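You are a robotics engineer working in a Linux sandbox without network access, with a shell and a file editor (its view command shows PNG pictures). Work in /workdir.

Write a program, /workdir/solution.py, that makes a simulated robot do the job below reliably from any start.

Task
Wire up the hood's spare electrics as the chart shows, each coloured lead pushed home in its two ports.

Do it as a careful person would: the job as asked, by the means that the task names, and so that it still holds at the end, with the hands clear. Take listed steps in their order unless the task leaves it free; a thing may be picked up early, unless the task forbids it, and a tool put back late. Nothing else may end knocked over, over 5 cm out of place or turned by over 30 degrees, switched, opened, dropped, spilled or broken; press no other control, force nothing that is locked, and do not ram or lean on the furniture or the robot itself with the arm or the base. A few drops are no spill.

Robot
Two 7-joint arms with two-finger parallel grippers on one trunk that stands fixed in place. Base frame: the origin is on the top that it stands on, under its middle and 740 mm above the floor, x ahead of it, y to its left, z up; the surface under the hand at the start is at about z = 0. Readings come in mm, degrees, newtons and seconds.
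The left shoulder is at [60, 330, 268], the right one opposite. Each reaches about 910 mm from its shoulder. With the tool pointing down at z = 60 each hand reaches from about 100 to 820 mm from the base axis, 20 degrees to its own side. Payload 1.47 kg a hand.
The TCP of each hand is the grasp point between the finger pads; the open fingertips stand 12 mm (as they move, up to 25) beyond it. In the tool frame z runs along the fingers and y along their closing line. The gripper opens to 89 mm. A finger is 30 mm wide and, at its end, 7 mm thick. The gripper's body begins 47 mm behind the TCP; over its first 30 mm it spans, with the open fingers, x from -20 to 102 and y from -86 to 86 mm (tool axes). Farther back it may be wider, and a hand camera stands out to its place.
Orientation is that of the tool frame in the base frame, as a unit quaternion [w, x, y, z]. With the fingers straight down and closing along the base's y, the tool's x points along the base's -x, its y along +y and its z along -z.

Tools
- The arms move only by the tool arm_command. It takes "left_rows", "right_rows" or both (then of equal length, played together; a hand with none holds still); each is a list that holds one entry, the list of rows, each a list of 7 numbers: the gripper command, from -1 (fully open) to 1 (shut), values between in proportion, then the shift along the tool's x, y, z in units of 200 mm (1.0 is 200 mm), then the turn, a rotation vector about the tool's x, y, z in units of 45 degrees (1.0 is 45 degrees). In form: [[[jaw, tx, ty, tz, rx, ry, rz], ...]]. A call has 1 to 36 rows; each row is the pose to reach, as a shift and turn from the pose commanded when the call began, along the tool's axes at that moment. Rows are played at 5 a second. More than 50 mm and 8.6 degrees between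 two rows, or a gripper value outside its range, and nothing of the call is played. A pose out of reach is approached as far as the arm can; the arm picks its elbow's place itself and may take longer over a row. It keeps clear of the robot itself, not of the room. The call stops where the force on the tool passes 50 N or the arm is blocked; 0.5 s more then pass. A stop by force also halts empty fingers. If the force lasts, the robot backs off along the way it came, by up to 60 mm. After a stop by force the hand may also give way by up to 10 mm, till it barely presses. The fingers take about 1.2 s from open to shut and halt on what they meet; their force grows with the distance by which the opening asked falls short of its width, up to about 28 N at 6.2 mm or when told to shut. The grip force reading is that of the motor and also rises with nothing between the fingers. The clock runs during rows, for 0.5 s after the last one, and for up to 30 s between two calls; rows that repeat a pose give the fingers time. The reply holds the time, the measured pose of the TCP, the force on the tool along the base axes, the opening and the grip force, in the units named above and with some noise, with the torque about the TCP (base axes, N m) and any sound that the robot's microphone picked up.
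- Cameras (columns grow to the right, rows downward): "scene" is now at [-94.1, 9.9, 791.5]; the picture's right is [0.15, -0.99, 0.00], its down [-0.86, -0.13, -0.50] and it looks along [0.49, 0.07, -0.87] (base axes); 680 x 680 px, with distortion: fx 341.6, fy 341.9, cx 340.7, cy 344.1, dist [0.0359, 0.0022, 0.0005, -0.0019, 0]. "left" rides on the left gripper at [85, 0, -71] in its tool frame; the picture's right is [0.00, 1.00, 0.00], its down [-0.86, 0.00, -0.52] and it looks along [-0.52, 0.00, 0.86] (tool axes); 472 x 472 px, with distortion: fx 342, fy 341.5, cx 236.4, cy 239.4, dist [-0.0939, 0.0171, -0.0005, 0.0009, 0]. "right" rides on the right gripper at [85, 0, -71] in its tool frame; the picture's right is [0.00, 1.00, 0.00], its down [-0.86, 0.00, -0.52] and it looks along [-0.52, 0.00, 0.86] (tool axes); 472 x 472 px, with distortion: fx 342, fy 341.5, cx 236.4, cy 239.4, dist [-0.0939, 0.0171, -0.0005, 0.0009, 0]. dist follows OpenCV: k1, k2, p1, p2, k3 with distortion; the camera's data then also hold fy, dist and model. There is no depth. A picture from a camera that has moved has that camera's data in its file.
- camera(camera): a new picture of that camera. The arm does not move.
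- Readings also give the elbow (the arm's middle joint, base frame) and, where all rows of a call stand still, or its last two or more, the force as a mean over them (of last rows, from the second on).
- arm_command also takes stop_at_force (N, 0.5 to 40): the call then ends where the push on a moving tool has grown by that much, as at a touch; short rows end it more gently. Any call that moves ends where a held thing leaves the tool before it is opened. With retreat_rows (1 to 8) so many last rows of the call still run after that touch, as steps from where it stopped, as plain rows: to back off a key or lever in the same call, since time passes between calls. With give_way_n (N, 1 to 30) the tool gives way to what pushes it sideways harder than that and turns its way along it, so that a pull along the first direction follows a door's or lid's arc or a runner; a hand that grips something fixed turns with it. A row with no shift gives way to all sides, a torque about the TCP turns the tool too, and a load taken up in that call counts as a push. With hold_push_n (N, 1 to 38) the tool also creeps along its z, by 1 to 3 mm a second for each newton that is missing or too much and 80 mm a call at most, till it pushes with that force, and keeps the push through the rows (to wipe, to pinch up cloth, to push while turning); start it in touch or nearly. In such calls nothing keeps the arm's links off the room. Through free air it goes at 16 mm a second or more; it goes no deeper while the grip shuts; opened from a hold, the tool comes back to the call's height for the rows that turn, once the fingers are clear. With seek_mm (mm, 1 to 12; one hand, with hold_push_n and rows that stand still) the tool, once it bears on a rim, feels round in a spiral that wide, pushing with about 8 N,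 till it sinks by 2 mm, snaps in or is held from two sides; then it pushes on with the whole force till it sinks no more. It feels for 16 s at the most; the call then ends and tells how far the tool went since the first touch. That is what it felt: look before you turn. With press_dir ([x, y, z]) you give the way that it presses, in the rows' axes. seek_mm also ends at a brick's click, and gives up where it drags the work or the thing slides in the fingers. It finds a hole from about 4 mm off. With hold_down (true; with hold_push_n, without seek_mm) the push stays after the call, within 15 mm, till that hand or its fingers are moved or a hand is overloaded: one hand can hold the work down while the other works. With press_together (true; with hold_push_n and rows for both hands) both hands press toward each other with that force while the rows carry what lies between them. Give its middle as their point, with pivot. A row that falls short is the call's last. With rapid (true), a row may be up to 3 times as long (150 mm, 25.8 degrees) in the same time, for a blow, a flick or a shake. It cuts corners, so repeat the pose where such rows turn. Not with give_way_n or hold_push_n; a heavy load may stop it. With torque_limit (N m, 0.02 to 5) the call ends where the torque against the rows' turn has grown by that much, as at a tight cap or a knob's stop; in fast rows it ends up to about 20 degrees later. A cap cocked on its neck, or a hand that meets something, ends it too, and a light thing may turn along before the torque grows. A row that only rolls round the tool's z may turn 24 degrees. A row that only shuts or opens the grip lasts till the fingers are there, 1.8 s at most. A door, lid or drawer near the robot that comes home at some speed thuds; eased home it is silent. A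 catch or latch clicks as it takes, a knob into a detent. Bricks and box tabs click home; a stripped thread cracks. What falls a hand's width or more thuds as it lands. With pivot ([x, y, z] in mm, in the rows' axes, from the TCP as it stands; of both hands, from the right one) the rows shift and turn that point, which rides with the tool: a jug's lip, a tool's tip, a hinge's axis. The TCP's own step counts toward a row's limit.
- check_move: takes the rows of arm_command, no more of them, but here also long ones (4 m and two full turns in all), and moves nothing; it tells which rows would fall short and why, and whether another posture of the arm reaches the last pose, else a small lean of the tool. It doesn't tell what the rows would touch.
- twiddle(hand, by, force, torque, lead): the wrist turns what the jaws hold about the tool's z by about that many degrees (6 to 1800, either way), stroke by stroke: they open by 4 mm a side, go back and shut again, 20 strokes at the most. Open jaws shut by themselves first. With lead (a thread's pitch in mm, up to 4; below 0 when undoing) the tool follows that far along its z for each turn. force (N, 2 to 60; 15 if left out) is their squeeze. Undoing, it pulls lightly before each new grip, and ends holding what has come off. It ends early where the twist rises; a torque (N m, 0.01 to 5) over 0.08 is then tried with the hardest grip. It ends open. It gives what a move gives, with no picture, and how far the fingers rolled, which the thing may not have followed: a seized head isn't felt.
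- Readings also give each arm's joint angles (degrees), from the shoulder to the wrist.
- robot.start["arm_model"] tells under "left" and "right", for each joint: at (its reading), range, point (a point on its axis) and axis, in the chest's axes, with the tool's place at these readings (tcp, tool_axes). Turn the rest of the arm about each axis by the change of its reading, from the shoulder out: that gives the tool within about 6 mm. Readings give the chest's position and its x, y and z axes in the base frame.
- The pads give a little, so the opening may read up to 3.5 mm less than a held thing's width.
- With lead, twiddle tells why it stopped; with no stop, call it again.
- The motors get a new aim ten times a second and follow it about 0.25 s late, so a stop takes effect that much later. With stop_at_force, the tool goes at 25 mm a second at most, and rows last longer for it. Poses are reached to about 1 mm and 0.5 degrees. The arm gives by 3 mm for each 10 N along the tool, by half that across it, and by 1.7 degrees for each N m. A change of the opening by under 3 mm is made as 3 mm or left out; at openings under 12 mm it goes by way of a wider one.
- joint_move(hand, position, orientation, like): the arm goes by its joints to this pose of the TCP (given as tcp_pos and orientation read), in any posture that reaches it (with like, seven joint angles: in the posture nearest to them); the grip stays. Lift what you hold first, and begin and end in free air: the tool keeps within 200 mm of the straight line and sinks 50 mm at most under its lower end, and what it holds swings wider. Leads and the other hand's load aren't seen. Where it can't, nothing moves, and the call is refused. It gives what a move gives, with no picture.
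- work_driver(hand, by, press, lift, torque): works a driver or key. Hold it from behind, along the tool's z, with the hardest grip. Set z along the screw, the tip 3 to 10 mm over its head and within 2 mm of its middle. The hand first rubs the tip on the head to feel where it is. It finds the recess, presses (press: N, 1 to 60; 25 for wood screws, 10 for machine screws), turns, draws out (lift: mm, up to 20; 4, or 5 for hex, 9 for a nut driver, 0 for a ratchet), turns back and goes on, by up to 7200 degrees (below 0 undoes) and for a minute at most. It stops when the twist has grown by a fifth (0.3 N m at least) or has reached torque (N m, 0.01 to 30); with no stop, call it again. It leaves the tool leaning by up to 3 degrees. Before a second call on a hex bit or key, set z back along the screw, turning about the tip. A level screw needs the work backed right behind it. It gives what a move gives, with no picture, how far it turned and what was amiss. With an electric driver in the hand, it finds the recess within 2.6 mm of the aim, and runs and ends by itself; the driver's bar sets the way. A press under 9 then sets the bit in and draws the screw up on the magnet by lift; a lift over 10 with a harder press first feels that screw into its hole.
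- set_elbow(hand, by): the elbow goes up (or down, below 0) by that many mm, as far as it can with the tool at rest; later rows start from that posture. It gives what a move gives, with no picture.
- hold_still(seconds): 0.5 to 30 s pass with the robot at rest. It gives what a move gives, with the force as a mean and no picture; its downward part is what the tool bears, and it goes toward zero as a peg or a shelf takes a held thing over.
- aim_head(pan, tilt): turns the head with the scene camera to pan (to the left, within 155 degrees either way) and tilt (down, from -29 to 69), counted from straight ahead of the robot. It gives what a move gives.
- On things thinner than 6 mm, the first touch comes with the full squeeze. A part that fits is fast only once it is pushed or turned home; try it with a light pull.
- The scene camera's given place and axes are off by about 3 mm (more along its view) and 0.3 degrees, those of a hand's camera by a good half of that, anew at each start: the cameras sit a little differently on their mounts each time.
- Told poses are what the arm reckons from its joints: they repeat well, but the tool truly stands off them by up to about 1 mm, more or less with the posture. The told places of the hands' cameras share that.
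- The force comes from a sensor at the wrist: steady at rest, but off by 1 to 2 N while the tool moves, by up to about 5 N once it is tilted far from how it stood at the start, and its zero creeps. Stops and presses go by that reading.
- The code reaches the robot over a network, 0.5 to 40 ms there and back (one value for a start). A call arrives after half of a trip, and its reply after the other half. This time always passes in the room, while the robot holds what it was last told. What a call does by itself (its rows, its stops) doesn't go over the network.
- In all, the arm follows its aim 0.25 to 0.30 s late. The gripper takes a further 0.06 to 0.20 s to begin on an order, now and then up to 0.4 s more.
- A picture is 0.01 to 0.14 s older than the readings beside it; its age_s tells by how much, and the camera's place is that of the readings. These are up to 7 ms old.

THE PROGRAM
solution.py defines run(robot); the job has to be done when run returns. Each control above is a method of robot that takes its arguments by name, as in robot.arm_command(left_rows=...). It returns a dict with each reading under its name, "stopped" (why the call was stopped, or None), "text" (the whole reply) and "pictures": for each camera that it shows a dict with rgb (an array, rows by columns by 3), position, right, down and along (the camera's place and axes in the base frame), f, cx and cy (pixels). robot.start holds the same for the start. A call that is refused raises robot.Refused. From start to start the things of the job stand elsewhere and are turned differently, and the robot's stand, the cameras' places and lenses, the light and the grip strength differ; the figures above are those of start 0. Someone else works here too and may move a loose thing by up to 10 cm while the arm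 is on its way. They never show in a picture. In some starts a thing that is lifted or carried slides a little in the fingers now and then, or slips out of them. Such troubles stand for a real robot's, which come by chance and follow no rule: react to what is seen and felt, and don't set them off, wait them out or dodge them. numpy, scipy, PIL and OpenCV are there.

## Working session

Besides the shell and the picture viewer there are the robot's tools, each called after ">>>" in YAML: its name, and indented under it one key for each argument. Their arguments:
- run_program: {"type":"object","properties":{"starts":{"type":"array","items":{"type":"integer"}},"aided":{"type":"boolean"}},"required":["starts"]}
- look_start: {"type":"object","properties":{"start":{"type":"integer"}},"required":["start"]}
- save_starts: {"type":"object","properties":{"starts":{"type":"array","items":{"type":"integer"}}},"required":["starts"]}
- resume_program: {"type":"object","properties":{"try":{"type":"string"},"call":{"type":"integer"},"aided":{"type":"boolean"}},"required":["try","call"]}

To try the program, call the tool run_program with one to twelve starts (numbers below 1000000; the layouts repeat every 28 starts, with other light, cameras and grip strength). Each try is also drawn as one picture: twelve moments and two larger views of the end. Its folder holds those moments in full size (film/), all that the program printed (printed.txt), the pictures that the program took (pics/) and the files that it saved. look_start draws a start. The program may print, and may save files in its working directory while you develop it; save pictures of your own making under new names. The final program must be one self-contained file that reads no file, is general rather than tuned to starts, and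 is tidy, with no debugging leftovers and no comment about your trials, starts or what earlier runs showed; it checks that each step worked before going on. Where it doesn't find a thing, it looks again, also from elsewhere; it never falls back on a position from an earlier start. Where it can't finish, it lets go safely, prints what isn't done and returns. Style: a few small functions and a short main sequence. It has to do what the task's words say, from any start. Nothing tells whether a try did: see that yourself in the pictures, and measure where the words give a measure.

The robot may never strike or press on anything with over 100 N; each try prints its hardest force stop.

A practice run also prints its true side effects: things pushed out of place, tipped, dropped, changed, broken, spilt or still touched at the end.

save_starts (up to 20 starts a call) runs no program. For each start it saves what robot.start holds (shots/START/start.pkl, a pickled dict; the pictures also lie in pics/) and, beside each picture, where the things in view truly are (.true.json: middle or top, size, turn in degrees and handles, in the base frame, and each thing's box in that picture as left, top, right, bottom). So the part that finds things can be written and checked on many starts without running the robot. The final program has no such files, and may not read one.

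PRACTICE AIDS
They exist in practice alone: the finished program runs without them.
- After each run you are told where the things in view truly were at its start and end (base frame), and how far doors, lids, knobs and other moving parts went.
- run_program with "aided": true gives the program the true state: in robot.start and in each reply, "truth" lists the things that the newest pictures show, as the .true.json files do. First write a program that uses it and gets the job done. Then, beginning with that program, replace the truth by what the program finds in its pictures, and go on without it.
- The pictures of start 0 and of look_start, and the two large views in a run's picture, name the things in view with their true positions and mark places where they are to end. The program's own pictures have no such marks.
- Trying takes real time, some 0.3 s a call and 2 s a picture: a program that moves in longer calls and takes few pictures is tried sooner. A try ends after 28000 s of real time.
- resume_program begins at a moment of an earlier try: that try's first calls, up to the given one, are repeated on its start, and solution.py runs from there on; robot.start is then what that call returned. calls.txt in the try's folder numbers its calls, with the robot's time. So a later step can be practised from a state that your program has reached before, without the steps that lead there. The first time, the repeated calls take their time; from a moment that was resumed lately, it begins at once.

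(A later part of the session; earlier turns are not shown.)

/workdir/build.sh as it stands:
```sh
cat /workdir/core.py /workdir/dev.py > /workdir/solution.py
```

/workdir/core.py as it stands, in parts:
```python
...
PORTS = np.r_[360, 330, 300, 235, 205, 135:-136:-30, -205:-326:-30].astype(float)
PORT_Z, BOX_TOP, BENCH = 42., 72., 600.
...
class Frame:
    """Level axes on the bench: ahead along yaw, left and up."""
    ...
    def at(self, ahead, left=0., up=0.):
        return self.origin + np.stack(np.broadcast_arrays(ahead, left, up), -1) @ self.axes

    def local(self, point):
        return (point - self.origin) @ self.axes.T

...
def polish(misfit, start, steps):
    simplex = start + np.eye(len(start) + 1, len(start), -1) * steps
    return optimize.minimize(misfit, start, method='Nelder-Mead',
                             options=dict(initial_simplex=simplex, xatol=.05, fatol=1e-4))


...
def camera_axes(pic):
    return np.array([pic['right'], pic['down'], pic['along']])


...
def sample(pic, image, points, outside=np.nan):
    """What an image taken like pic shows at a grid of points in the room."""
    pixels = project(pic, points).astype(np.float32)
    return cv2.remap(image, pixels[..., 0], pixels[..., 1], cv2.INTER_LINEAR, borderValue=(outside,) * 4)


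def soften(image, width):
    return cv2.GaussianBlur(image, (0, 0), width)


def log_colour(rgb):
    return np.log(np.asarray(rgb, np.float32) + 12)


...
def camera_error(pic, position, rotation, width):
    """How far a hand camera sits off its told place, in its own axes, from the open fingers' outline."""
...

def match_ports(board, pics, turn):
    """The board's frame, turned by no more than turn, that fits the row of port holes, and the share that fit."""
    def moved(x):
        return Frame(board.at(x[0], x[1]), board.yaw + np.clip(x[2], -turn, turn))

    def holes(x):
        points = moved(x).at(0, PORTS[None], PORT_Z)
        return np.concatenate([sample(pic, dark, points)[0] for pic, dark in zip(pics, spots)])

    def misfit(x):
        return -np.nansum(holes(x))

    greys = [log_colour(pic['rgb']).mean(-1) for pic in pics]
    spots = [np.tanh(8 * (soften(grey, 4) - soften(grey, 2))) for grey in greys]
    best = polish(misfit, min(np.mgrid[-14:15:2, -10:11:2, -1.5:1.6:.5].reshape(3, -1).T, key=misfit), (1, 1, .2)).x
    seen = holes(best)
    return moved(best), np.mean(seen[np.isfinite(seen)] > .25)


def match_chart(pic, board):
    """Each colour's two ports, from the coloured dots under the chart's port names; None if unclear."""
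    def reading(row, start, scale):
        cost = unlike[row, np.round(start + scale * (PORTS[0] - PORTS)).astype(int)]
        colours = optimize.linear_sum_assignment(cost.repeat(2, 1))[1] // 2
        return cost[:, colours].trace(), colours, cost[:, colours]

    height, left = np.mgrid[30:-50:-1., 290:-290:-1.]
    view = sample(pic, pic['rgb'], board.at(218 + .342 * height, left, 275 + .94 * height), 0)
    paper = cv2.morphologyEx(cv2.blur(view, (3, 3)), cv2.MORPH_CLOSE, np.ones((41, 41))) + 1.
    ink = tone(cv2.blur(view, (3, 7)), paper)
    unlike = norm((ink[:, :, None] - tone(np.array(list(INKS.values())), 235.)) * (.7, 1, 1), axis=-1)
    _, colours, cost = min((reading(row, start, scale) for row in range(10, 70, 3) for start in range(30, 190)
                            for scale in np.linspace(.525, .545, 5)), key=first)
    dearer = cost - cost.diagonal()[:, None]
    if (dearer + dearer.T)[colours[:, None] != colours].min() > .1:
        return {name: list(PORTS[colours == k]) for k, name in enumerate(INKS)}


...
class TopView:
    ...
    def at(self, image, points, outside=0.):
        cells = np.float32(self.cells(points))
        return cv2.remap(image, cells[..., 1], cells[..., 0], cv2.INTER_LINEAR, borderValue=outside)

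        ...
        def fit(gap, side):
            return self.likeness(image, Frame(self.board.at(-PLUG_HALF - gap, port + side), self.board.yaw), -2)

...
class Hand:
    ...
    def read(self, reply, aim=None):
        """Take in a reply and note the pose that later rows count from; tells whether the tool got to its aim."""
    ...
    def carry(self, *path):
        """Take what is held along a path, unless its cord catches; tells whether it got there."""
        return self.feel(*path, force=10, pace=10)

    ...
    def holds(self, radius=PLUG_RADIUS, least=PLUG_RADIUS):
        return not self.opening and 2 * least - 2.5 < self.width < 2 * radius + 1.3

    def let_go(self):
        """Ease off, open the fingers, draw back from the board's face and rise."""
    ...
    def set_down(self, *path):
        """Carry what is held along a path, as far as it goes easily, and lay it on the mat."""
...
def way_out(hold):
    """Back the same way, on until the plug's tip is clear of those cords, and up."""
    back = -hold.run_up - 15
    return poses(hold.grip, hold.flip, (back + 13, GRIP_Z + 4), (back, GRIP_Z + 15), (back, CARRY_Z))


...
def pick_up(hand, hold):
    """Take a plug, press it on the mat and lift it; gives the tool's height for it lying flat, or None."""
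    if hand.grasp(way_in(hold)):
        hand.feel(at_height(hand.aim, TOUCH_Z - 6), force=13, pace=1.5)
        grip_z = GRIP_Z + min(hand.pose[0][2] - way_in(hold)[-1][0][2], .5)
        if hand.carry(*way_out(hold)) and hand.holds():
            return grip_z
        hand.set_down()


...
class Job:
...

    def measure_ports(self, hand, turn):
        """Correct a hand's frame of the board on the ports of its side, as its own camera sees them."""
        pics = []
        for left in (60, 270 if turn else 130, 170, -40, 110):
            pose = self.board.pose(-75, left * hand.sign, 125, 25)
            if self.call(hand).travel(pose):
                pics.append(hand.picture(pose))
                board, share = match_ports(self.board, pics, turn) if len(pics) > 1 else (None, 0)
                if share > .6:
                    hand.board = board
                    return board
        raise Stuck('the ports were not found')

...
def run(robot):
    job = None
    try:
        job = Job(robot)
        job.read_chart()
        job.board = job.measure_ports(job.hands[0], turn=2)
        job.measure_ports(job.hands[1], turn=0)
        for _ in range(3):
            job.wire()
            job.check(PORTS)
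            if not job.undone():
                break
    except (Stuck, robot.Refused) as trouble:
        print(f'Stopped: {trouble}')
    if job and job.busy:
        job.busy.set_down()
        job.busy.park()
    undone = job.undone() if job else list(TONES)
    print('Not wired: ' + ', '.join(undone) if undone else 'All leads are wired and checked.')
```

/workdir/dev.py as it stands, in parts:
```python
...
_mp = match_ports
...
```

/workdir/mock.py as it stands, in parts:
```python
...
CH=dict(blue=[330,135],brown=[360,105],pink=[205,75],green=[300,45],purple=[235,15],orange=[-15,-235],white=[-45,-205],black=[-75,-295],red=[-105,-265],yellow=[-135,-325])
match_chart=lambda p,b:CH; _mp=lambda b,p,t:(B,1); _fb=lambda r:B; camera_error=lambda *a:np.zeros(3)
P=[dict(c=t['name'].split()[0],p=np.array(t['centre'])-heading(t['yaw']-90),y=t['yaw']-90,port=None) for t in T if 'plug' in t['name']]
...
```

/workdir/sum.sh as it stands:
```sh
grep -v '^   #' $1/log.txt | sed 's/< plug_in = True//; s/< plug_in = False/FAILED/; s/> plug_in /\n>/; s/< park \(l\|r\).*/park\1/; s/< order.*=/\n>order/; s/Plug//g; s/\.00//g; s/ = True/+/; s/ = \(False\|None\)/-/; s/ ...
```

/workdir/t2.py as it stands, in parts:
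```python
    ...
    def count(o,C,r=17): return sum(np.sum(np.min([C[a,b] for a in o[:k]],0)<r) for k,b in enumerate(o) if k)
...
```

```bash
cd /workdir; python - <<'E'
s = open('core.py').read()
def rep(a, b):
    global s
    assert s.count(a) == 1, a
    s = s.replace(a, b)
rep("""    best = polish(misfit, min(np.mgrid[-14:15:2, -10:11:2, -1.5:1.6:.5].reshape(3, -1).T, key=misfit), (1, 1, .2)).x
""", """    guesses = np.mgrid[-26:27:2, -24:25:2, -turn:turn + .1:.5].reshape(3, -1).T
    best = min((polish(misfit, guess, (1, 1, .2)) for guess in sorted(guesses, key=misfit)[:8]), key=lambda fit: fit.fun).x
""")
rep("""        if hand.carry(*way_out(hold)) and hand.holds():
            return grip_z
        hand.set_down()
""", """        if not hand.holds():
            return hand.let_go()
        if hand.carry(*way_out(hold)) and hand.holds():
            return grip_z
        hand.set_down()
""")
rep("job.hands[0], turn=2)", "job.hands[0], turn=3)")
open('core.py', 'w').write(s)
E
cat > tports.py <<'E'
import glob, re, os, sys, time, json, numpy as np, cv2
from PIL import Image
from scipy.spatial.transform import Rotation
import core
cv2.setNumThreads(1)
def load(f):
    p = json.load(open(f[:-4] + '.json')); p = {k: (np.array(v) if isinstance(v, list) else v) for k, v in p.items()}
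    p['rgb'] = np.array(Image.open(f).convert('RGB')); return p
def err(d, side):
    p = load(d + '/pics/000_%s.png' % side)
    M = np.array([(0, 1, 0), (-.857, 0, -.515), (-.515, 0, .857)])
    R = Rotation.from_matrix(core.camera_axes(p).T @ M)
    return core.camera_error(p, p['position'] - R.apply((85, 0, -71)), R, 88.8)
rng = np.random.default_rng(int(sys.argv[1])); out = []
for f in sorted(glob.glob('runs/0[123]*/log.txt'))[int(sys.argv[1])::2]:
    t = open(f).read(); d = os.path.dirname(f)
    p = re.findall(r'^ports \[(.*?)\] (\S+) (\S+)', t, re.M)
    if len(p) < 2 or not os.path.exists(d + '/pics/000_left.png'): continue
    T = core.Frame(np.array(p[0][0].split(), float), float(p[0][1])) if '301' not in d else core.Frame((465, -40), 0)
    fs = sorted(glob.glob(d + '/pics/*_left.png'), key=lambda f: int(os.path.basename(f).split('_')[0]))
    pics = [q for q in map(load, fs[1:5]) if q['position'][2] < 300][:2]
    e = err(d, 'left')
    for q in pics: q['position'] = q['position'] + e @ core.camera_axes(q)
    off = rng.uniform(-1, 1, 3) * (22, 22, 2.5); t0 = time.process_time()
    B, share = core.match_ports(core.Frame(T.at(*off[:2]), T.yaw + off[2]), pics, 3)
    r = (*T.local(B.origin)[:2], B.yaw - T.yaw, share, time.process_time() - t0); out.append(r)
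    if max(map(abs, r[:2])) > 2 or share < .8 or '301' in d: print(d, off.round(1), np.round(r, 2))
out = np.array(out); print(len(out), abs(out).max(0).round(2), out.min(0).round(2))
E
(python tports.py 0 > /tmp/p0.txt 2>&1 &); python tports.py 1; sleep 8; cat /tmp/p0.txt
```

```text
runs/012_start46 [ -2.  -16.1  -0.5] [-3.18  0.6  -0.    1.    0.93]
runs/015_start102 [12.2  5.   2.1] [-0.25 29.51 -0.2   1.    0.94]
51 [ 3.18 29.51  0.3   1.    1.  ] [-3.18 -0.85 -0.29  1.    0.87]
runs/031_start301 [ 4.1 15.3 -1.8] [ 0.11 -0.46  0.31  1.    0.91]
49 [1.55 1.19 1.78 1.   0.99] [-1.09 -0.88 -1.78  1.    0.87]
```

```bash
cd /workdir; grep -B12 -m1 "^ports" runs/015_start102/log.txt | cut -c1-110; ls runs/015_start102/pics | head -12; sed -i 's/if max(map(abs, r\[:2\])) > 2 or/if abs(r[2]) > .5 or max(map(abs, r[:2])) > 2 or/' tports.py; python tports.py 0
```

```text
< park left = None
   #2 t5 R joint [-132.7, -180.1, 282.7] y29 w88.7 F[0, 0, 0] j[-38, 1, 141, 0, 77, 141] el-103 
   #3 t10 R joint [-147.6, -231.0, 281.9] y-56 w88.7 F[0, 0, 0] j[-7, -2, 117, 168, -72, 51] el-134 
   #4 t11 R joint [-90.1, 0.5, 379.7] y-0 w88.7 F[0, 0, 0] j[-25, 9, 121, 152, -54, 51] el-163 
   #6 t13 R arm_c1 [-90.1, 0.5, 379.6] y-0 w21.7 F[0, 0, 0] j[-25, 9, 121, 152, -54, 51] el-163 
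   #8 t15 R joint [-267.2, -183.1, 544.9] y-63 w21.7 F[0, 0, 0] j[-45, 0, 98, 167, -88, 52] el-133 
< park right = None
   #9 t18 L joint [-74.7, 60.3, 170.8] y-0 w88.7 F[0, -1, 0] j[16, -8, 111, -28, 44, -100] el409 
   #11 t19 L arm_c1 [-75.2, 60.3, 125.8] y0 w21.7 F[0, 0, 0] j[20, -8, 113, -31, 38, -96] el392 
   #13 t21 L arm_c2 [-74.9, 59.2, 169.9] y0 w21.7 F[0, 0, 0] j[17, -7, 111, -29, 44, -100] el409 
   #14 t22 L joint [-74.9, 270.8, 170.3] y0 w21.7 F[0, 0, 0] j[-14, 3, 148, -32, 30, -111] el541 
   #16 t23 L arm_c2 [-74.9, 269.7, 124.7] y0 w21.7 F[0, 0, 0] j[-7, 4, 150, -42, 24, -103] el518 
ports [ 464.1 -190.1    0. ] -0.11 1.0
000_left.json
000_left.png
000_right.json
000_right.png
000_scene.json
000_scene.png
009_right.json
009_right.png
015_left.json
015_left.png
021_left.json
021_left.png
runs/012_start34 [19.1 13.9 -2.5] [ 1.44  1.19 -1.78  1.    0.87]
runs/031_start301 [ 4.1 15.3 -1.8] [ 0.11 -0.46  0.31  1.    0.87]
49 [1.55 1.19 1.78 1.   1.01] [-1.09 -0.88 -1.78  1.    0.86]
```

```bash
cd /workdir; cat > tports2.py <<'E'
exec(open('tports.py').read().split("rng =")[0])
from core import *
def dog(g): return np.tanh(8 * (soften(g, 4) - soften(g, 2)))
def hat(g): return np.tanh(4 * soften(cv2.morphologyEx(soften(g, 1), cv2.MORPH_BLACKHAT, np.ones((13, 13))), 1.5))
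def hat2(g):
    h = cv2.morphologyEx(soften(g, 1), cv2.MORPH_BLACKHAT, np.ones((15, 15))); return np.tanh(8 * (soften(h, 2) - soften(h, 4)))
out = []
for f in sorted(glob.glob('runs/0[123]*/log.txt')):
    t = open(f).read(); d = os.path.dirname(f)
    p = re.findall(r'^ports \[(.*?)\] (\S+) (\S+)', t, re.M)
    if len(p) < 2 or not os.path.exists(d + '/pics/000_left.png') or '301' in d or d[5:8] < '014': continue
    row = []
    for side, pp in (('left', p[0]), ('right', p[1])):
        T = Frame(np.array(pp[0].split(), float), float(pp[1]))
        fs = sorted(glob.glob(d + '/pics/*_%s.png' % side), key=lambda f: int(os.path.basename(f).split('_')[0]))
        pics = [q for q in map(load, fs[1:7]) if q['position'][2] < 300][:2]
        e = err(d, side)
        for q in pics: q['position'] = q['position'] + e @ camera_axes(q)
        for det in (dog, hat, hat2):
            spots = [det(log_colour(q['rgb']).mean(-1)) for q in pics]
            def holes(x): return np.concatenate([sample(q, s, Frame(T.at(x[0], x[1]), T.yaw + x[2]).at(0, PORTS[None], PORT_Z))[0] for q, s in zip(pics, spots)])
            fits = [polish(lambda x: -np.nansum(holes(x)), np.array([0, v, 0.]), (1, 1, .2)) for v in (0, 30, -30)]
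            h = holes(fits[0].x); h = h[np.isfinite(h)]
            row += [-fits[0].fun, min(fits[1].fun, fits[2].fun) - fits[0].fun, np.mean(h > .25), *fits[0].x[:2]]
    out.append(row)
out = np.array(out).reshape(-1, 2, 3, 5); np.set_printoptions(suppress=True, precision=2, linewidth=150)
for s in (0, 1):
    for k in range(3): print(s, k, 'mean', out[:, s, k].mean(0), 'min', out[:, s, k].min(0), 'max', out[:, s, k].max(0))
E
python tports2.py
```

```text
0 0 mean [14.94  0.58  1.    0.18  0.01] min [13.87 -0.63  1.   -1.09 -0.89] max [15.97  1.45  1.    1.33  0.92]
0 1 mean [14.91  1.57  1.    0.18  0.  ] min [13.81  0.63  1.   -1.1  -0.88] max [15.95  2.2   1.    1.35  1.07]
0 2 mean [14.88  2.1   1.    0.17  0.01] min [13.73  1.09  1.   -1.1  -0.85] max [15.92  2.95  1.    1.41  1.04]
1 0 mean [15.2  -0.96  0.92  0.15 -0.12] min [11.92 -2.35  0.78 -3.98 -1.26] max [17.31  0.33  1.    2.82  1.16]
1 1 mean [17.17  0.41  1.    0.26 -0.07] min [14.96 -0.14  1.   -3.47 -1.26] max [17.81  0.97  1.    2.7   1.82]
1 2 mean [16.69  0.71  1.    0.26 -0.03] min [13.59 -0.12  0.89 -3.58 -1.26] max [17.58  1.37  1.    2.59  1.66]
```

```bash
cd /workdir; python - <<'E'
s = open('core.py').read()
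def rep(a, b):
    global s
    assert s.count(a) == 1, a
    s = s.replace(a, b)
a = s.index('def match_ports('); b = s.index('def match_chart(')
s = s[:a] + '''def dark_spots(pic):
    """How much each pixel is like the middle of a small hole."""
    narrow = cv2.morphologyEx(soften(log_colour(pic['rgb']).mean(-1), 1), cv2.MORPH_BLACKHAT, np.ones((15, 15)))
    return np.tanh(8 * (soften(narrow, 2) - soften(narrow, 4)))


def match_ports(board, pics, shift, turn):
    """The board's frame, within a shift and a turn, that fits the row of port holes, and the share that fit."""
    def moved(x):
        return Frame(board.at(x[0], x[1]), board.yaw + np.clip(x[2], -turn, turn))

    def holes(x):
        points = moved(x).at(0, PORTS[None], PORT_Z)
        return np.concatenate([sample(pic, dark, points)[0] for pic, dark in zip(pics, spots)])

    def misfit(x):
        return -np.nansum(holes(x))

    spots = [dark_spots(pic) for pic in pics]
    guesses = np.mgrid[-shift:shift + 1:2, -shift:shift + 1:2, -turn:turn + .1:.5].reshape(3, -1).T
    best = min((polish(misfit, guess, (1, 1, .2)).x for guess in sorted(guesses, key=misfit)[:16]), key=misfit)
    seen = holes(best)
    return moved(best), np.mean(seen[np.isfinite(seen)] > .25)


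''' + s[b:]
rep("def measure_ports(self, hand, turn):", "def measure_ports(self, hand, shift, turn):")
rep("match_ports(self.board, pics, turn)", "match_ports(self.board, pics, shift, turn)")
rep("job.hands[0], turn=3)", "job.hands[0], shift=26, turn=3)")
rep("job.hands[1], turn=0)", "job.hands[1], shift=10, turn=0)")
open('core.py', 'w').write(s)
s = open('dev.py').read()
rep("def match_ports(board, pics, turn):\n    b, s = _mp(board, pics, turn)", "def match_ports(board, pics, shift, turn):\n    b, s = _mp(board, pics, shift, turn)")
open('dev.py', 'w').write(s)
s = open('mock.py').read(); rep("_mp=lambda b,p,t:", "_mp=lambda b,p,s,t:"); open('mock.py', 'w').write(s)
s = open('tports.py').read()
rep("pics, 3)", "pics, 26, 3)")
rep("    r = (*T.local(B.origin)[:2], B.yaw - T.yaw, share, time.process_time() - t0); out.append(r)", """    fs = sorted(glob.glob(d + '/pics/*_right.png'), key=lambda f: int(os.path.basename(f).split('_')[0]))
    pics = [q for q in map(load, fs[1:7]) if q['position'][2] < 300][:2]; e = err(d, 'right')
    for q in pics: q['position'] = q['position'] + e @ core.camera_axes(q)
    C, share2 = core.match_ports(B, pics, 10, 0) if pics else (B, 1); U = core.Frame(np.array(p[1][0].split(), float), float(p[1][1])) if '301' not in d else T
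    r = (*T.local(B.origin)[:2], B.yaw - T.yaw, share, time.process_time() - t0, *U.local(C.origin)[:2], share2); out.append(r)
    if max(map(abs, r[5:7])) > 2: print('right', d, np.round(r, 2))""")
open('tports.py', 'w').write(s)
E
(python tports.py 0 > /tmp/p0.txt 2>&1 &); python tports.py 1; sleep 12; cat /tmp/p0.txt
```

```text
runs/012_start46 [ -2.  -16.1  -0.5] [-3.15  0.57  0.04  1.    1.3   1.41 -0.53  1.  ]
right runs/026_start232 [ 0.41 -0.84  0.05  1.    1.34  2.19  1.64  0.89]
51 [3.15 0.86 0.34 1.   1.38 2.19 1.64 1.  ] [-3.15 -0.86 -0.29  1.    1.29 -1.94 -1.01  0.81]
runs/012_start34 [19.1 13.9 -2.5] [ 1.42  1.2  -1.81  1.    1.33 -1.29 -0.45  1.  ]
right runs/026_start223 [ 0.42 -0.05  0.01  1.    1.33 -3.28  0.76  1.  ]
runs/031_start301 [ 4.1 15.3 -1.8] [ 0.06 -0.48  0.29  1.    1.13  0.06 -0.48  1.  ]
49 [1.7  1.2  1.81 1.   1.39 3.28 1.1  1.  ] [-1.09 -0.92 -1.81  1.    1.13 -3.28 -1.1   0.88]
```

```bash
cd /workdir; sh build.sh; cp core.py old/core_v11.py; timeout 500 python mock.py 7
```

```text
All leads are wired and checked.
```

>>> run_program:
  starts: [308,309,311,313,316,319,320,322,324,329,334,335]

```text
start 308: the program ran to its end; ended at 1589 s after 880 calls; force stops 0; side effects: none; picture: runs/032_start308/film.png
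truly, at the start (base frame, mm): green lead middle [284.0, 443.0, 2.0]; green plug middle [397.0, 438.0, 6.0], turned 79.0 degrees; green plug middle [390.0, 403.0, 6.0], turned 79.0 degrees; purple lead middle [225.0, 329.0, 2.0]; purple plug middle [336.0, 303.0, 6.0], turned 68.0 degrees; purple plug middle [322.0, 270.0, 6.0], turned 68.0 degrees; brown lead middle [282.0, 250.0, 2.0]; brown plug middle [395.0, 238.0, 6.0], turned 75.0 degrees; brown plug middle [386.0, 203.0, 6.0], turned 75.0 degrees; pink lead middle [228.0, 184.0, 2.0]; pink plug middle [329.0, 134.0, 6.0], turned 55.0 degrees; pink plug middle [308.0, 104.0, 6.0], turned 55.0 degrees; blue lead middle [309.0, 61.0, 2.0]; blue plug middle [420.0, 83.0, 6.0], turned 92.0 degrees; blue plug middle [421.0, 47.0, 6.0], turned 92.0 degrees; red lead middle [307.0, 7.0, 2.0]
truly, at the end (base frame, mm): green lead middle [381.0, 182.0, 34.0]; green plug middle [454.0, 55.0, 42.0], turned 90.0 degrees; green plug middle [454.0, 310.0, 42.0], turned 90.0 degrees; purple lead middle [363.0, 133.0, 30.0]; purple plug middle [454.0, 25.0, 42.0], turned -88.0 degrees; purple plug middle [454.0, 245.0, 42.0], turned 90.0 degrees; brown lead middle [369.0, 242.0, 21.0]; brown plug middle [454.0, 370.0, 42.0], turned 90.0 degrees; brown plug middle [454.0, 115.0, 42.0], turned 90.0 degrees; pink lead middle [353.0, 144.0, 27.0]; pink plug middle [454.0, 85.0, 42.0], turned -88.0 degrees; pink plug middle [454.0, 215.0, 42.0], turned 90.0 degrees; blue lead middle [372.0, 243.0, 24.0]; blue plug middle [454.0, 145.0, 42.0], turned 89.0 degrees; blue plug middle [454.0, 340.0, 42.0], turned 90.0 degrees; red lead middle [365.0, -178.0, 24.0]
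All leads are wired and checked.

start 309: the program ran to its end; ended at 1545 s after 866 calls; force stops 0; side effects: none; picture: runs/032_start309/film.png
truly, at the start (base frame, mm): green lead middle [244.0, 391.0, 2.0]; green plug middle [358.0, 392.0, 6.0], turned 81.0 degrees; green plug middle [352.0, 356.0, 6.0], turned 81.0 degrees; purple lead middle [242.0, 240.0, 2.0]; purple plug middle [354.0, 253.0, 6.0], turned 87.0 degrees; purple plug middle [353.0, 217.0, 6.0], turned 87.0 degrees; brown lead middle [194.0, 108.0, 3.0]; brown plug middle [290.0, 170.0, 6.0], turned 109.0 degrees; brown plug middle [303.0, 136.0, 6.0], turned 114.0 degrees; pink lead middle [217.0, 73.0, 3.0]; pink plug middle [331.0, 91.0, 6.0], turned 87.0 degrees; pink plug middle [326.0, 53.0, 6.0], turned 94.0 degrees; blue lead middle [236.0, 8.0, 2.0]; blue plug middle [348.0, 13.0, 6.0], turned 84.0 degrees; blue plug middle [344.0, -23.0, 6.0], turned 84.0 degrees; red lead middle [205.0, -85.0, 2.0]
truly, at the end (base frame, mm): green lead middle [323.0, 137.0, 38.0]; green plug middle [404.0, 5.0, 42.0], turned 90.0 degrees; green plug middle [404.0, 260.0, 42.0], turned 90.0 degrees; purple lead middle [323.0, 96.0, 31.0]; purple plug middle [404.0, 195.0, 42.0], turned -91.0 degrees; purple plug middle [404.0, -25.0, 42.0], turned -90.0 degrees; brown lead middle [337.0, 186.0, 31.0]; brown plug middle [404.0, 65.0, 42.0], turned 90.0 degrees; brown plug middle [404.0, 320.0, 42.0], turned 90.0 degrees; pink lead middle [302.0, 103.0, 16.0]; pink plug middle [404.0, 165.0, 42.0], turned 90.0 degrees; pink plug middle [404.0, 35.0, 42.0], turned 90.0 degrees; blue lead middle [319.0, 189.0, 41.0]; blue plug middle [404.0, 95.0, 42.0], turned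 90.0 degrees; blue plug middle [404.0, 290.0, 42.0], turned 90.0 degrees; red lead middle [311.0, -216.0, 39.0]
All leads are wired and checked.

start 311: the program ran to its end; ended at 1251 s after 744 calls; force stops 0; side effects: none; picture: runs/032_start311/film.png
truly, at the start (base frame, mm): green lead middle [233.0, 264.0, 2.0]; green plug middle [342.0, 293.0, 6.0], turned 96.0 degrees; green plug middle [346.0, 258.0, 6.0], turned 96.0 degrees; purple lead middle [208.0, 206.0, 2.0]; purple plug middle [321.0, 213.0, 6.0], turned 85.0 degrees; purple plug middle [318.0, 177.0, 6.0], turned 85.0 degrees; brown lead middle [289.0, 139.0, 2.0]; brown plug middle [402.0, 152.0, 6.0], turned 88.0 degrees; brown plug middle [400.0, 116.0, 6.0], turned 88.0 degrees; pink lead middle [308.0, 52.0, 2.0]; pink plug middle [418.0, 78.0, 6.0], turned 94.0 degrees; pink plug middle [420.0, 42.0, 6.0], turned 94.0 degrees; blue lead middle [244.0, -41.0, 2.0]; blue plug middle [356.0, -25.0, 6.0], turned 89.0 degrees; blue plug middle [355.0, -61.0, 6.0], turned 89.0 degrees; red lead middle [287.0, -105.0, 2.0]
truly, at the end (base frame, mm): green lead middle [382.0, 82.0, 36.0]; green plug middle [454.0, -45.0, 42.0], turned 90.0 degrees; green plug middle [454.0, 210.0, 42.0], turned 90.0 degrees; purple lead middle [375.0, 36.0, 28.0]; purple plug middle [454.0, -75.0, 42.0], turned 90.0 degrees; purple plug middle [454.0, 145.0, 42.0], turned 90.0 degrees; brown lead middle [368.0, 143.0, 20.0]; brown plug middle [454.0, 270.0, 42.0], turned 90.0 degrees; brown plug middle [454.0, 15.0, 42.0], turned 90.0 degrees; pink lead middle [350.0, 51.0, 18.0]; pink plug middle [454.0, 115.0, 42.0], turned 90.0 degrees; pink plug middle [454.0, -15.0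, 42.0], turned 90.0 degrees; blue lead middle [373.0, 143.0, 24.0]; blue plug middle [454.0, 45.0, 42.0], turned 90.0 degrees; blue plug middle [454.0, 240.0, 42.0], turned 90.0 degrees; red lead middle [363.0, -274.0, 25.0]
All leads are wired and checked.

start 313: the program ran to its end; ended at 1713 s after 994 calls; force stops 0; side effects: none; picture: runs/032_start313/film.png
truly, at the start (base frame, mm): green lead middle [283.0, 382.0, 2.0]; green plug middle [396.0, 369.0, 6.0], turned 75.0 degrees; green plug middle [386.0, 334.0, 6.0], turned 75.0 degrees; purple lead middle [260.0, 237.0, 2.0]; purple plug middle [371.0, 260.0, 6.0], turned 93.0 degrees; purple plug middle [372.0, 224.0, 6.0], turned 93.0 degrees; brown lead middle [284.0, 176.0, 2.0]; brown plug middle [397.0, 182.0, 6.0], turned 84.0 degrees; brown plug middle [393.0, 146.0, 6.0], turned 84.0 degrees; pink lead middle [208.0, 61.0, 4.0]; pink plug middle [317.0, 87.0, 6.0], turned 98.0 degrees; pink plug middle [321.0, 53.0, 6.0], turned 94.0 degrees; blue lead middle [288.0, 62.0, 2.0]; blue plug middle [399.0, 42.0, 6.0], turned 71.0 degrees; blue plug middle [387.0, 8.0, 6.0], turned 71.0 degrees; red lead middle [264.0, -115.0, 2.0]
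truly, at the end (base frame, mm): green lead middle [380.0, 133.0, 33.0]; green plug middle [454.0, 5.0, 42.0], turned 90.0 degrees; green plug middle [454.0, 260.0, 42.0], turned 90.0 degrees; purple lead middle [376.0, 89.0, 27.0]; purple plug middle [454.0, -25.0, 42.0], turned 90.0 degrees; purple plug middle [454.0, 195.0, 42.0], turned 90.0 degrees; brown lead middle [367.0, 190.0, 25.0]; brown plug middle [454.0, 320.0, 42.0], turned 90.0 degrees; brown plug middle [454.0, 65.0, 42.0], turned 90.0 degrees; pink lead middle [357.0, 102.0, 19.0]; pink plug middle [454.0, 35.0, 42.0], turned 89.0 degrees; pink plug middle [454.0, 165.0, 42.0], turned 94.0 degrees; blue lead middle [370.0, 184.0, 24.0]; blue plug middle [454.0, 95.0, 42.0], turned 90.0 degrees; blue plug middle [454.0, 290.0, 42.0], turned 90.0 degrees; red lead middle [360.0, -207.0, 29.0]
All leads are wired and checked.

start 316: the program ran to its end; ended at 2304 s after 1167 calls; force stops 0; side effects: none; picture: runs/032_start316/film.png
truly, at the start (base frame, mm): green lead middle [-46.0, 159.0, 2.0]; green plug middle [41.0, 231.0, 6.0], turned 120.0 degrees; green plug middle [59.0, 200.0, 6.0], turned 120.0 degrees; purple lead middle [30.0, 98.0, 2.0]; purple plug middle [125.0, 159.0, 6.0], turned 114.0 degrees; purple plug middle [139.0, 126.0, 6.0], turned 114.0 degrees; brown lead middle [116.0, -37.0, 2.0]; brown plug middle [173.0, 61.0, 6.0], turned 141.0 degrees; brown plug middle [200.0, 38.0, 6.0], turned 138.0 degrees; pink lead middle [121.0, -101.0, 3.0]; pink plug middle [197.0, -24.0, 6.0], turned 127.0 degrees; pink plug middle [224.0, -46.0, 6.0], turned 123.0 degrees; blue lead middle [234.0, -91.0, 2.0]; blue plug middle [271.0, 17.0, 6.0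], turned 146.0 degrees; blue plug middle [301.0, -4.0, 6.0], turned 146.0 degrees; red lead middle [304.0, -163.0, 3.0]
truly, at the end (base frame, mm): green lead middle [203.0, 35.0, 30.0]; green plug middle [353.0, 6.0, 42.0], turned -45.0 degrees; green plug middle [172.0, 186.0, 42.0], turned 136.0 degrees; purple lead middle [248.0, 32.0, 26.0]; purple plug middle [374.0, -15.0, 42.0], turned 135.0 degrees; purple plug middle [219.0, 140.0, 42.0], turned 136.0 degrees; brown lead middle [165.0, 83.0, 27.0]; brown plug middle [310.0, 49.0, 42.0], turned 135.0 degrees; brown plug middle [130.0, 229.0, 42.0], turned 135.0 degrees; pink lead middle [212.0, -1.0, 22.0]; pink plug middle [240.0, 119.0, 42.0], turned 136.0 degrees; pink plug middle [332.0, 28.0, 42.0], turned 135.0 degrees; blue lead middle [193.0, 76.0, 25.0]; blue plug middle [289.0, 70.0, 42.0], turned 135.0 degrees; blue plug middle [151.0, 208.0, 42.0], turned 136.0 degrees; red lead middle [441.0, -227.0, 21.0]
All leads are wired and checked.

start 319: the program ran to its end; ended at 1661 s after 909 calls; force stops 0; side effects: none; picture: runs/032_start319/film.png
truly, at the start (base frame, mm): green lead middle [263.0, 349.0, 2.0]; green plug middle [360.0, 407.0, 6.0], turned 112.0 degrees; green plug middle [374.0, 374.0, 6.0], turned 112.0 degrees; purple lead middle [209.0, 212.0, 4.0]; purple plug middle [284.0, 299.0, 6.0], turned 134.0 degrees; purple plug middle [304.0, 271.0, 6.0], turned 127.0 degrees; brown lead middle [265.0, 228.0, 3.0]; brown plug middle [379.0, 245.0, 6.0], turned 88.0 degrees; brown plug middle [374.0, 207.0, 6.0], turned 94.0 degrees; pink lead middle [212.0, 107.0, 2.0]; pink plug middle [319.0, 143.0, 6.0], turned 99.0 degrees; pink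 plug middle [325.0, 107.0, 6.0], turned 99.0 degrees; blue lead middle [346.0, 94.0, 9.0]; blue plug middle [419.0, 155.0, 6.0], turned 77.0 degrees; blue plug middle [411.0, 120.0, 6.0], turned 77.0 degrees; red lead middle [293.0, 62.0, 2.0]
truly, at the end (base frame, mm): green lead middle [376.0, 183.0, 31.0]; green plug middle [454.0, 55.0, 42.0], turned 90.0 degrees; green plug middle [454.0, 310.0, 42.0], turned 90.0 degrees; purple lead middle [358.0, 134.0, 24.0]; purple plug middle [454.0, 245.0, 42.0], turned 90.0 degrees; purple plug middle [454.0, 25.0, 42.0], turned 90.0 degrees; brown lead middle [389.0, 243.0, 28.0]; brown plug middle [454.0, 370.0, 42.0], turned -90.0 degrees; brown plug middle [454.0, 115.0, 42.0], turned 90.0 degrees; pink lead middle [350.0, 146.0, 20.0]; pink plug middle [454.0, 215.0, 42.0], turned 90.0 degrees; pink plug middle [454.0, 85.0, 42.0], turned 90.0 degrees; blue lead middle [384.0, 216.0, 32.0]; blue plug middle [454.0, 340.0, 42.0], turned 90.0 degrees; blue plug middle [454.0, 145.0, 42.0], turned -90.0 degrees; red lead middle [355.0, -176.0, 35.0]
All leads are wired and checked.

start 320: the program ran to its end; ended at 1430 s after 838 calls; force stops 0; side effects: none; picture: runs/032_start320/film.png
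truly, at the start (base frame, mm): green lead middle [286.0, 274.0, 4.0]; green plug middle [390.0, 320.0, 6.0], turned 106.0 degrees; green plug middle [397.0, 286.0, 6.0], turned 105.0 degrees; purple lead middle [243.0, 250.0, 3.0]; purple plug middle [355.0, 228.0, 6.0], turned 71.0 degrees; purple plug middle [341.0, 194.0, 6.0], turned 72.0 degrees; brown lead middle [270.0, 80.0, 2.0]; brown plug middle [376.0, 119.0, 6.0], turned 101.0 degrees; brown plug middle [383.0, 84.0, 6.0], turned 101.0 degrees; pink lead middle [235.0, 39.0, 4.0]; pink plug middle [352.0, 37.0, 6.0], turned 89.0 degrees; pink plug middle [337.0, 4.0, 6.0], turned 80.0 degrees; blue lead middle [249.0, -39.0, 2.0]; blue plug middle [361.0, -32.0, 6.0], turned 83.0 degrees; blue plug middle [358.0, -67.0, 6.0], turned 82.0 degrees; red lead middle [232.0, -129.0, 2.0]
truly, at the end (base frame, mm): green lead middle [392.0, 79.0, 39.0]; green plug middle [454.0, -45.0, 42.0], turned -88.0 degrees; green plug middle [454.0, 210.0, 42.0], turned -90.0 degrees; purple lead middle [376.0, 35.0, 26.0]; purple plug middle [454.0, -75.0, 42.0], turned 90.0 degrees; purple plug middle [454.0, 145.0, 42.0], turned 90.0 degrees; brown lead middle [370.0, 143.0, 21.0]; brown plug middle [454.0, 270.0, 42.0], turned 90.0 degrees; brown plug middle [454.0, 15.0, 42.0], turned 90.0 degrees; pink lead middle [350.0, 49.0, 19.0]; pink plug middle [454.0, 115.0, 42.0], turned 90.0 degrees; pink plug middle [454.0, -15.0, 42.0], turned 90.0 degrees; blue lead middle [375.0, 142.0, 23.0]; blue plug middle [454.0, 45.0, 42.0], turned 90.0 degrees; blue plug middle [454.0, 240.0, 42.0], turned 90.0 degrees; red lead middle [363.0, -274.0, 28.0]
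All leads are wired and checked.

start 322: the program ran to its end; ended at 1795 s after 1010 calls; force stops 0; side effects: none; picture: runs/032_start322/film.png
truly, at the start (base frame, mm): green lead middle [292.0, 356.0, 2.0]; green plug middle [401.0, 325.0, 6.0], turned 65.0 degrees; green plug middle [386.0, 293.0, 6.0], turned 65.0 degrees; purple lead middle [202.0, 163.0, 2.0]; purple plug middle [312.0, 189.0, 6.0], turned 95.0 degrees; purple plug middle [315.0, 154.0, 6.0], turned 95.0 degrees; brown lead middle [265.0, 111.0, 2.0]; brown plug middle [378.0, 123.0, 6.0], turned 87.0 degrees; brown plug middle [376.0, 87.0, 6.0], turned 87.0 degrees; pink lead middle [244.0, 5.0, 4.0]; pink plug middle [349.0, 47.0, 6.0], turned 103.0 degrees; pink plug middle [356.0, 12.0, 6.0], turned 101.0 degrees; blue lead middle [288.0, -28.0, 2.0]; blue plug middle [401.0, -32.0, 6.0], turned 79.0 degrees; blue plug middle [393.0, -67.0, 6.0], turned 79.0 degrees; red lead middle [276.0, -133.0, 2.0]
truly, at the end (base frame, mm): green lead middle [376.0, 82.0, 33.0]; green plug middle [454.0, -45.0, 42.0], turned 90.0 degrees; green plug middle [454.0, 210.0, 42.0], turned 90.0 degrees; purple lead middle [378.0, 35.0, 28.0]; purple plug middle [454.0, -75.0, 42.0], turned 90.0 degrees; purple plug middle [454.0, 145.0, 42.0], turned 90.0 degrees; brown lead middle [369.0, 143.0, 21.0]; brown plug middle [454.0, 270.0, 42.0], turned 90.0 degrees; brown plug middle [454.0, 15.0, 42.0], turned 90.0 degrees; pink lead middle [350.0, 45.0, 20.0]; pink plug middle [454.0, -15.0, 42.0], turned -90.0 degrees; pink plug middle [454.0, 115.0, 42.0], turned -90.0 degrees; blue lead middle [372.0, 142.0, 23.0]; blue plug middle [454.0, 45.0, 42.0],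 turned 90.0 degrees; blue plug middle [454.0, 240.0, 42.0], turned 90.0 degrees; red lead middle [382.0, -301.0, 29.0]
All leads are wired and checked.

start 324: the program ran to its end; ended at 1446 s after 822 calls; force stops 0; side effects: none; picture: runs/032_start324/film.png
truly, at the start (base frame, mm): green lead middle [280.0, 348.0, 2.0]; green plug middle [386.0, 311.0, 6.0], turned 61.0 degrees; green plug middle [369.0, 279.0, 6.0], turned 61.0 degrees; purple lead middle [293.0, 225.0, 2.0]; purple plug middle [406.0, 223.0, 6.0], turned 80.0 degrees; purple plug middle [399.0, 188.0, 6.0], turned 80.0 degrees; brown lead middle [286.0, 61.0, 3.0]; brown plug middle [376.0, 129.0, 6.0], turned 116.0 degrees; brown plug middle [394.0, 97.0, 6.0], turned 118.0 degrees; pink lead middle [266.0, 37.0, 5.0]; pink plug middle [380.0, 39.0, 6.0], turned 81.0 degrees; pink plug middle [371.0, 2.0, 6.0], turned 87.0 degrees; blue lead middle [304.0, -53.0, 2.0]; blue plug middle [415.0, -35.0, 6.0], turned 90.0 degrees; blue plug middle [415.0, -71.0, 6.0], turned 90.0 degrees; red lead middle [226.0, -156.0, 2.0]
truly, at the end (base frame, mm): green lead middle [380.0, 81.0, 31.0]; green plug middle [454.0, -45.0, 42.0], turned 90.0 degrees; green plug middle [454.0, 210.0, 42.0], turned 90.0 degrees; purple lead middle [364.0, 31.0, 29.0]; purple plug middle [454.0, -75.0, 42.0], turned -89.0 degrees; purple plug middle [454.0, 145.0, 42.0], turned -90.0 degrees; brown lead middle [373.0, 131.0, 25.0]; brown plug middle [454.0, 270.0, 42.0], turned 90.0 degrees; brown plug middle [454.0, 15.0, 42.0], turned 90.0 degrees; pink lead middle [407.0, 25.0, 25.0]; pink plug middle [454.0, -15.0, 42.0], turned 90.0 degrees; pink plug middle [454.0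, 115.0, 42.0], turned -90.0 degrees; blue lead middle [373.0, 142.0, 24.0]; blue plug middle [454.0, 45.0, 42.0], turned 90.0 degrees; blue plug middle [454.0, 240.0, 42.0], turned 90.0 degrees; red lead middle [362.0, -272.0, 24.0]
All leads are wired and checked.

start 329: the program ran to its end; ended at 1783 s after 967 calls; force stops 0; side effects: none; picture: runs/032_start329/film.png
truly, at the start (base frame, mm): green lead middle [268.0, 368.0, 2.0]; green plug middle [381.0, 357.0, 6.0], turned 75.0 degrees; green plug middle [372.0, 322.0, 6.0], turned 75.0 degrees; purple lead middle [271.0, 288.0, 2.0]; purple plug middle [383.0, 269.0, 6.0], turned 71.0 degrees; purple plug middle [371.0, 235.0, 6.0], turned 71.0 degrees; brown lead middle [217.0, 115.0, 2.0]; brown plug middle [314.0, 173.0, 6.0], turned 112.0 degrees; brown plug middle [327.0, 139.0, 6.0], turned 112.0 degrees; pink lead middle [300.0, 158.0, 6.0]; pink plug middle [411.0, 150.0, 6.0], turned 75.0 degrees; pink plug middle [401.0, 115.0, 6.0], turned 75.0 degrees; blue lead middle [300.0, 76.0, 2.0]; blue plug middle [414.0, 63.0, 6.0], turned 54.0 degrees; blue plug middle [393.0, 34.0, 6.0], turned 54.0 degrees; red lead middle [283.0, -101.0, 2.0]
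truly, at the end (base frame, mm): green lead middle [381.0, 132.0, 36.0]; green plug middle [454.0, 5.0, 42.0], turned 90.0 degrees; green plug middle [454.0, 260.0, 42.0], turned 90.0 degrees; purple lead middle [373.0, 85.0, 24.0]; purple plug middle [454.0, -25.0, 42.0], turned 90.0 degrees; purple plug middle [454.0, 195.0, 42.0], turned 90.0 degrees; brown lead middle [368.0, 193.0, 25.0]; brown plug middle [454.0, 65.0, 42.0], turned 90.0 degrees; brown plug middle [454.0, 320.0, 42.0], turned 90.0 degrees; pink lead middle [356.0, 74.0, 20.0]; pink plug middle [454.0, 165.0, 42.0], turned 90.0 degrees; pink plug middle [454.0, 35.0, 42.0], turned 90.0 degrees; blue lead middle [359.0, 180.0, 22.0]; blue plug middle [454.0, 290.0, 42.0], turned 90.0 degrees; blue plug middle [454.0, 95.0, 42.0], turned 90.0 degrees; red lead middle [355.0, -211.0, 24.0]
All leads are wired and checked.

start 334: the program ran to its end; ended at 1371 s after 790 calls; force stops 0; side effects: none; picture: runs/032_start334/film.png
truly, at the start (base frame, mm): green lead middle [224.0, 423.0, 2.0]; green plug middle [335.0, 402.0, 6.0], turned 70.0 degrees; green plug middle [323.0, 368.0, 6.0], turned 70.0 degrees; purple lead middle [210.0, 256.0, 2.0]; purple plug middle [310.0, 308.0, 6.0], turned 108.0 degrees; purple plug middle [322.0, 274.0, 6.0], turned 108.0 degrees; brown lead middle [288.0, 234.0, 2.0]; brown plug middle [400.0, 242.0, 6.0], turned 56.0 degrees; brown plug middle [380.0, 212.0, 6.0], turned 56.0 degrees; pink lead middle [246.0, 164.0, 2.0]; pink plug middle [358.0, 165.0, 6.0], turned 81.0 degrees; pink plug middle [353.0, 129.0, 6.0], turned 81.0 degrees; blue lead middle [281.0, 67.0, 2.0]; blue plug middle [393.0, 71.0, 6.0],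 turned 83.0 degrees; blue plug middle [389.0, 35.0, 6.0], turned 83.0 degrees; red lead middle [296.0, -50.0, 2.0]
truly, at the end (base frame, mm): green lead middle [381.0, 182.0, 34.0]; green plug middle [454.0, 55.0, 42.0], turned 90.0 degrees; green plug middle [454.0, 310.0, 42.0], turned 90.0 degrees; purple lead middle [375.0, 136.0, 34.0]; purple plug middle [454.0, 25.0, 42.0], turned 90.0 degrees; purple plug middle [454.0, 245.0, 42.0], turned 90.0 degrees; brown lead middle [371.0, 237.0, 22.0]; brown plug middle [454.0, 370.0, 42.0], turned 90.0 degrees; brown plug middle [454.0, 115.0, 42.0], turned 90.0 degrees; pink lead middle [357.0, 137.0, 27.0]; pink plug middle [454.0, 85.0, 42.0], turned -89.0 degrees; pink plug middle [454.0, 215.0, 42.0], turned 90.0 degrees; blue lead middle [372.0, 242.0, 24.0]; blue plug middle [454.0, 145.0, 42.0], turned 90.0 degrees; blue plug middle [454.0, 340.0, 42.0], turned 90.0 degrees; red lead middle [363.0, -174.0, 20.0]
All leads are wired and checked.

start 335: the program ran to its end; ended at 1758 s after 943 calls; force stops 0; side effects: none; picture: runs/032_start335/film.png
truly, at the start (base frame, mm): green lead middle [297.0, 272.0, 4.0]; green plug middle [409.0, 297.0, 6.0], turned 96.0 degrees; green plug middle [407.0, 259.0, 6.0], turned 91.0 degrees; purple lead middle [223.0, 237.0, 4.0]; purple plug middle [330.0, 202.0, 6.0], turned 64.0 degrees; purple plug middle [315.0, 169.0, 6.0], turned 64.0 degrees; brown lead middle [310.0, 160.0, 2.0]; brown plug middle [423.0, 173.0, 6.0], turned 88.0 degrees; brown plug middle [421.0, 137.0, 6.0], turned 88.0 degrees; pink lead middle [305.0, 65.0, 2.0]; pink plug middle [416.0, 45.0, 6.0], turned 71.0 degrees; pink plug middle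 [404.0, 11.0, 6.0], turned 71.0 degrees; blue lead middle [237.0, -22.0, 2.0]; blue plug middle [349.0, -30.0, 6.0], turned 77.0 degrees; blue plug middle [341.0, -65.0, 6.0], turned 77.0 degrees; red lead middle [283.0, -153.0, 2.0]
truly, at the end (base frame, mm): green lead middle [380.0, 97.0, 28.0]; green plug middle [454.0, -45.0, 42.0], turned 90.0 degrees; green plug middle [454.0, 210.0, 42.0], turned 90.0 degrees; purple lead middle [392.0, 46.0, 44.0]; purple plug middle [454.0, 145.0, 42.0], turned 90.0 degrees; purple plug middle [454.0, -75.0, 42.0], turned -94.0 degrees; brown lead middle [373.0, 136.0, 20.0]; brown plug middle [454.0, 270.0, 42.0], turned 90.0 degrees; brown plug middle [454.0, 15.0, 42.0], turned 90.0 degrees; pink lead middle [349.0, 49.0, 19.0]; pink plug middle [454.0, 115.0, 42.0], turned 90.0 degrees; pink plug middle [454.0, -15.0, 42.0], turned 89.0 degrees; blue lead middle [380.0, 138.0, 37.0]; blue plug middle [454.0, 45.0, 42.0], turned -90.0 degrees; blue plug middle [454.0, 240.0, 42.0], turned -90.0 degrees; red lead middle [367.0, -249.0, 29.0]
All leads are wired and checked.
```

```bash
cd /workdir; for d in runs/032_start*; do echo $d $(sh sum.sh $d 2000 | grep -o 'LEANT[^ ]*\|leant[^ ]*\|LOST[^ ]*\|press-\?[0-9]*- \|press-\?[0-9]*+SNAP\|thud\|STOP[0-9#]*\|grasp-#[0-9]*\|push-\?[0-9]*-[^ ]* \|NOTFOUND\|ELBOW#[0-9]* off [0-9]*' | tr '\n' ' '); done; grep -h "^ports" runs/032_*/log.txt | awk '{print $NF}' | tr '\n' ' '; python ver.py 032_
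```

```text
runs/032_start308 push-135+ push-325+ push-45+ push-205+(seek#399) push-235+s push-15+ push-105+s push-265+ push-75+ push-295+
runs/032_start309 push-135+ push-325+ push-45+s push-205+ push-45+ push-295+ push-75+ push-105+ push-265+ push-105+ push-235+s push-15+
runs/032_start311 push-135+s push-325+s push-295+ push-75+ push-105+ push-265+ push-45+ push-205+s push-235+ push-15+
runs/032_start313 grasp-#134 STOP10#170 push235-(seek#401) push-135+ push-325+ push-45+ push-205+ push-75+ push-295+ push-75+ push-105+ push-265+ push-105+ push-235+ push-15+
runs/032_start316 ELBOW#109 off 88 NOTFOUND push-45+ push-205+ push-295+s push-75+s push-135-(seek#524) push-135-(seek#557) push-325+s push-135-(seek#624) push-135-(seek#659) grasp-#666 grasp-#674 press-135- push-325+ push-135+(seek#777) push-105+ push-105+ push-265+s push-235+ push-15+ grasp-#940 grasp-#947 press360-
runs/032_start319 push-45+ push-205+ push-235+s push-15+s push-325+ push-325+ push-135+s push-295+ push-295+ push-75+ push-105+ push-265+s
runs/032_start320 push-135+ push-325+ push-45+ push-205+s push-75+ push-295+s push-105+ push-265+ push-235+ push-15+
runs/032_start322 push-45+ push-205+ push-135+ push-325+ STOP10#470 push-75+(seek#559) push-295+ push-105+ push-265+ push-105+ push-265+ push-235+s push-15+
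runs/032_start324 push-45+ push-205+ push-325+s push-135+ push-325+ push-295+s push-75+s push-105+ push-265+ push-235+ push-15+s
runs/032_start329 ELBOW#154 off 102 push-135+s push-325+s push-45+ push-205+s push-75+ NOTFOUND push-295+ push-75+(seek#535) push-105+ push-265+ push-265+ push-105+ push-15+ push-235+
runs/032_start334 push-135+ push-325+ push-105+s push-265+s push-205+ push-45+ push-75+ push-295+(seek#496) push-235+ push-15+
runs/032_start335 push135-(seek#355) push-45+ push-205+ push-295+ push-75+ push-325+ push-135+ push-325+(seek#578) push-105+ push-265+s push-105+ push-235+ push-15+
1.0 1.0 1.0 1.0 1.0 1.0 1.0 1.0 1.0 1.0 1.0 1.0 1.0 1.0 1.0 1.0 1.0 1.0 1.0 1.0 1.0 1.0 1.0 1.0 
```

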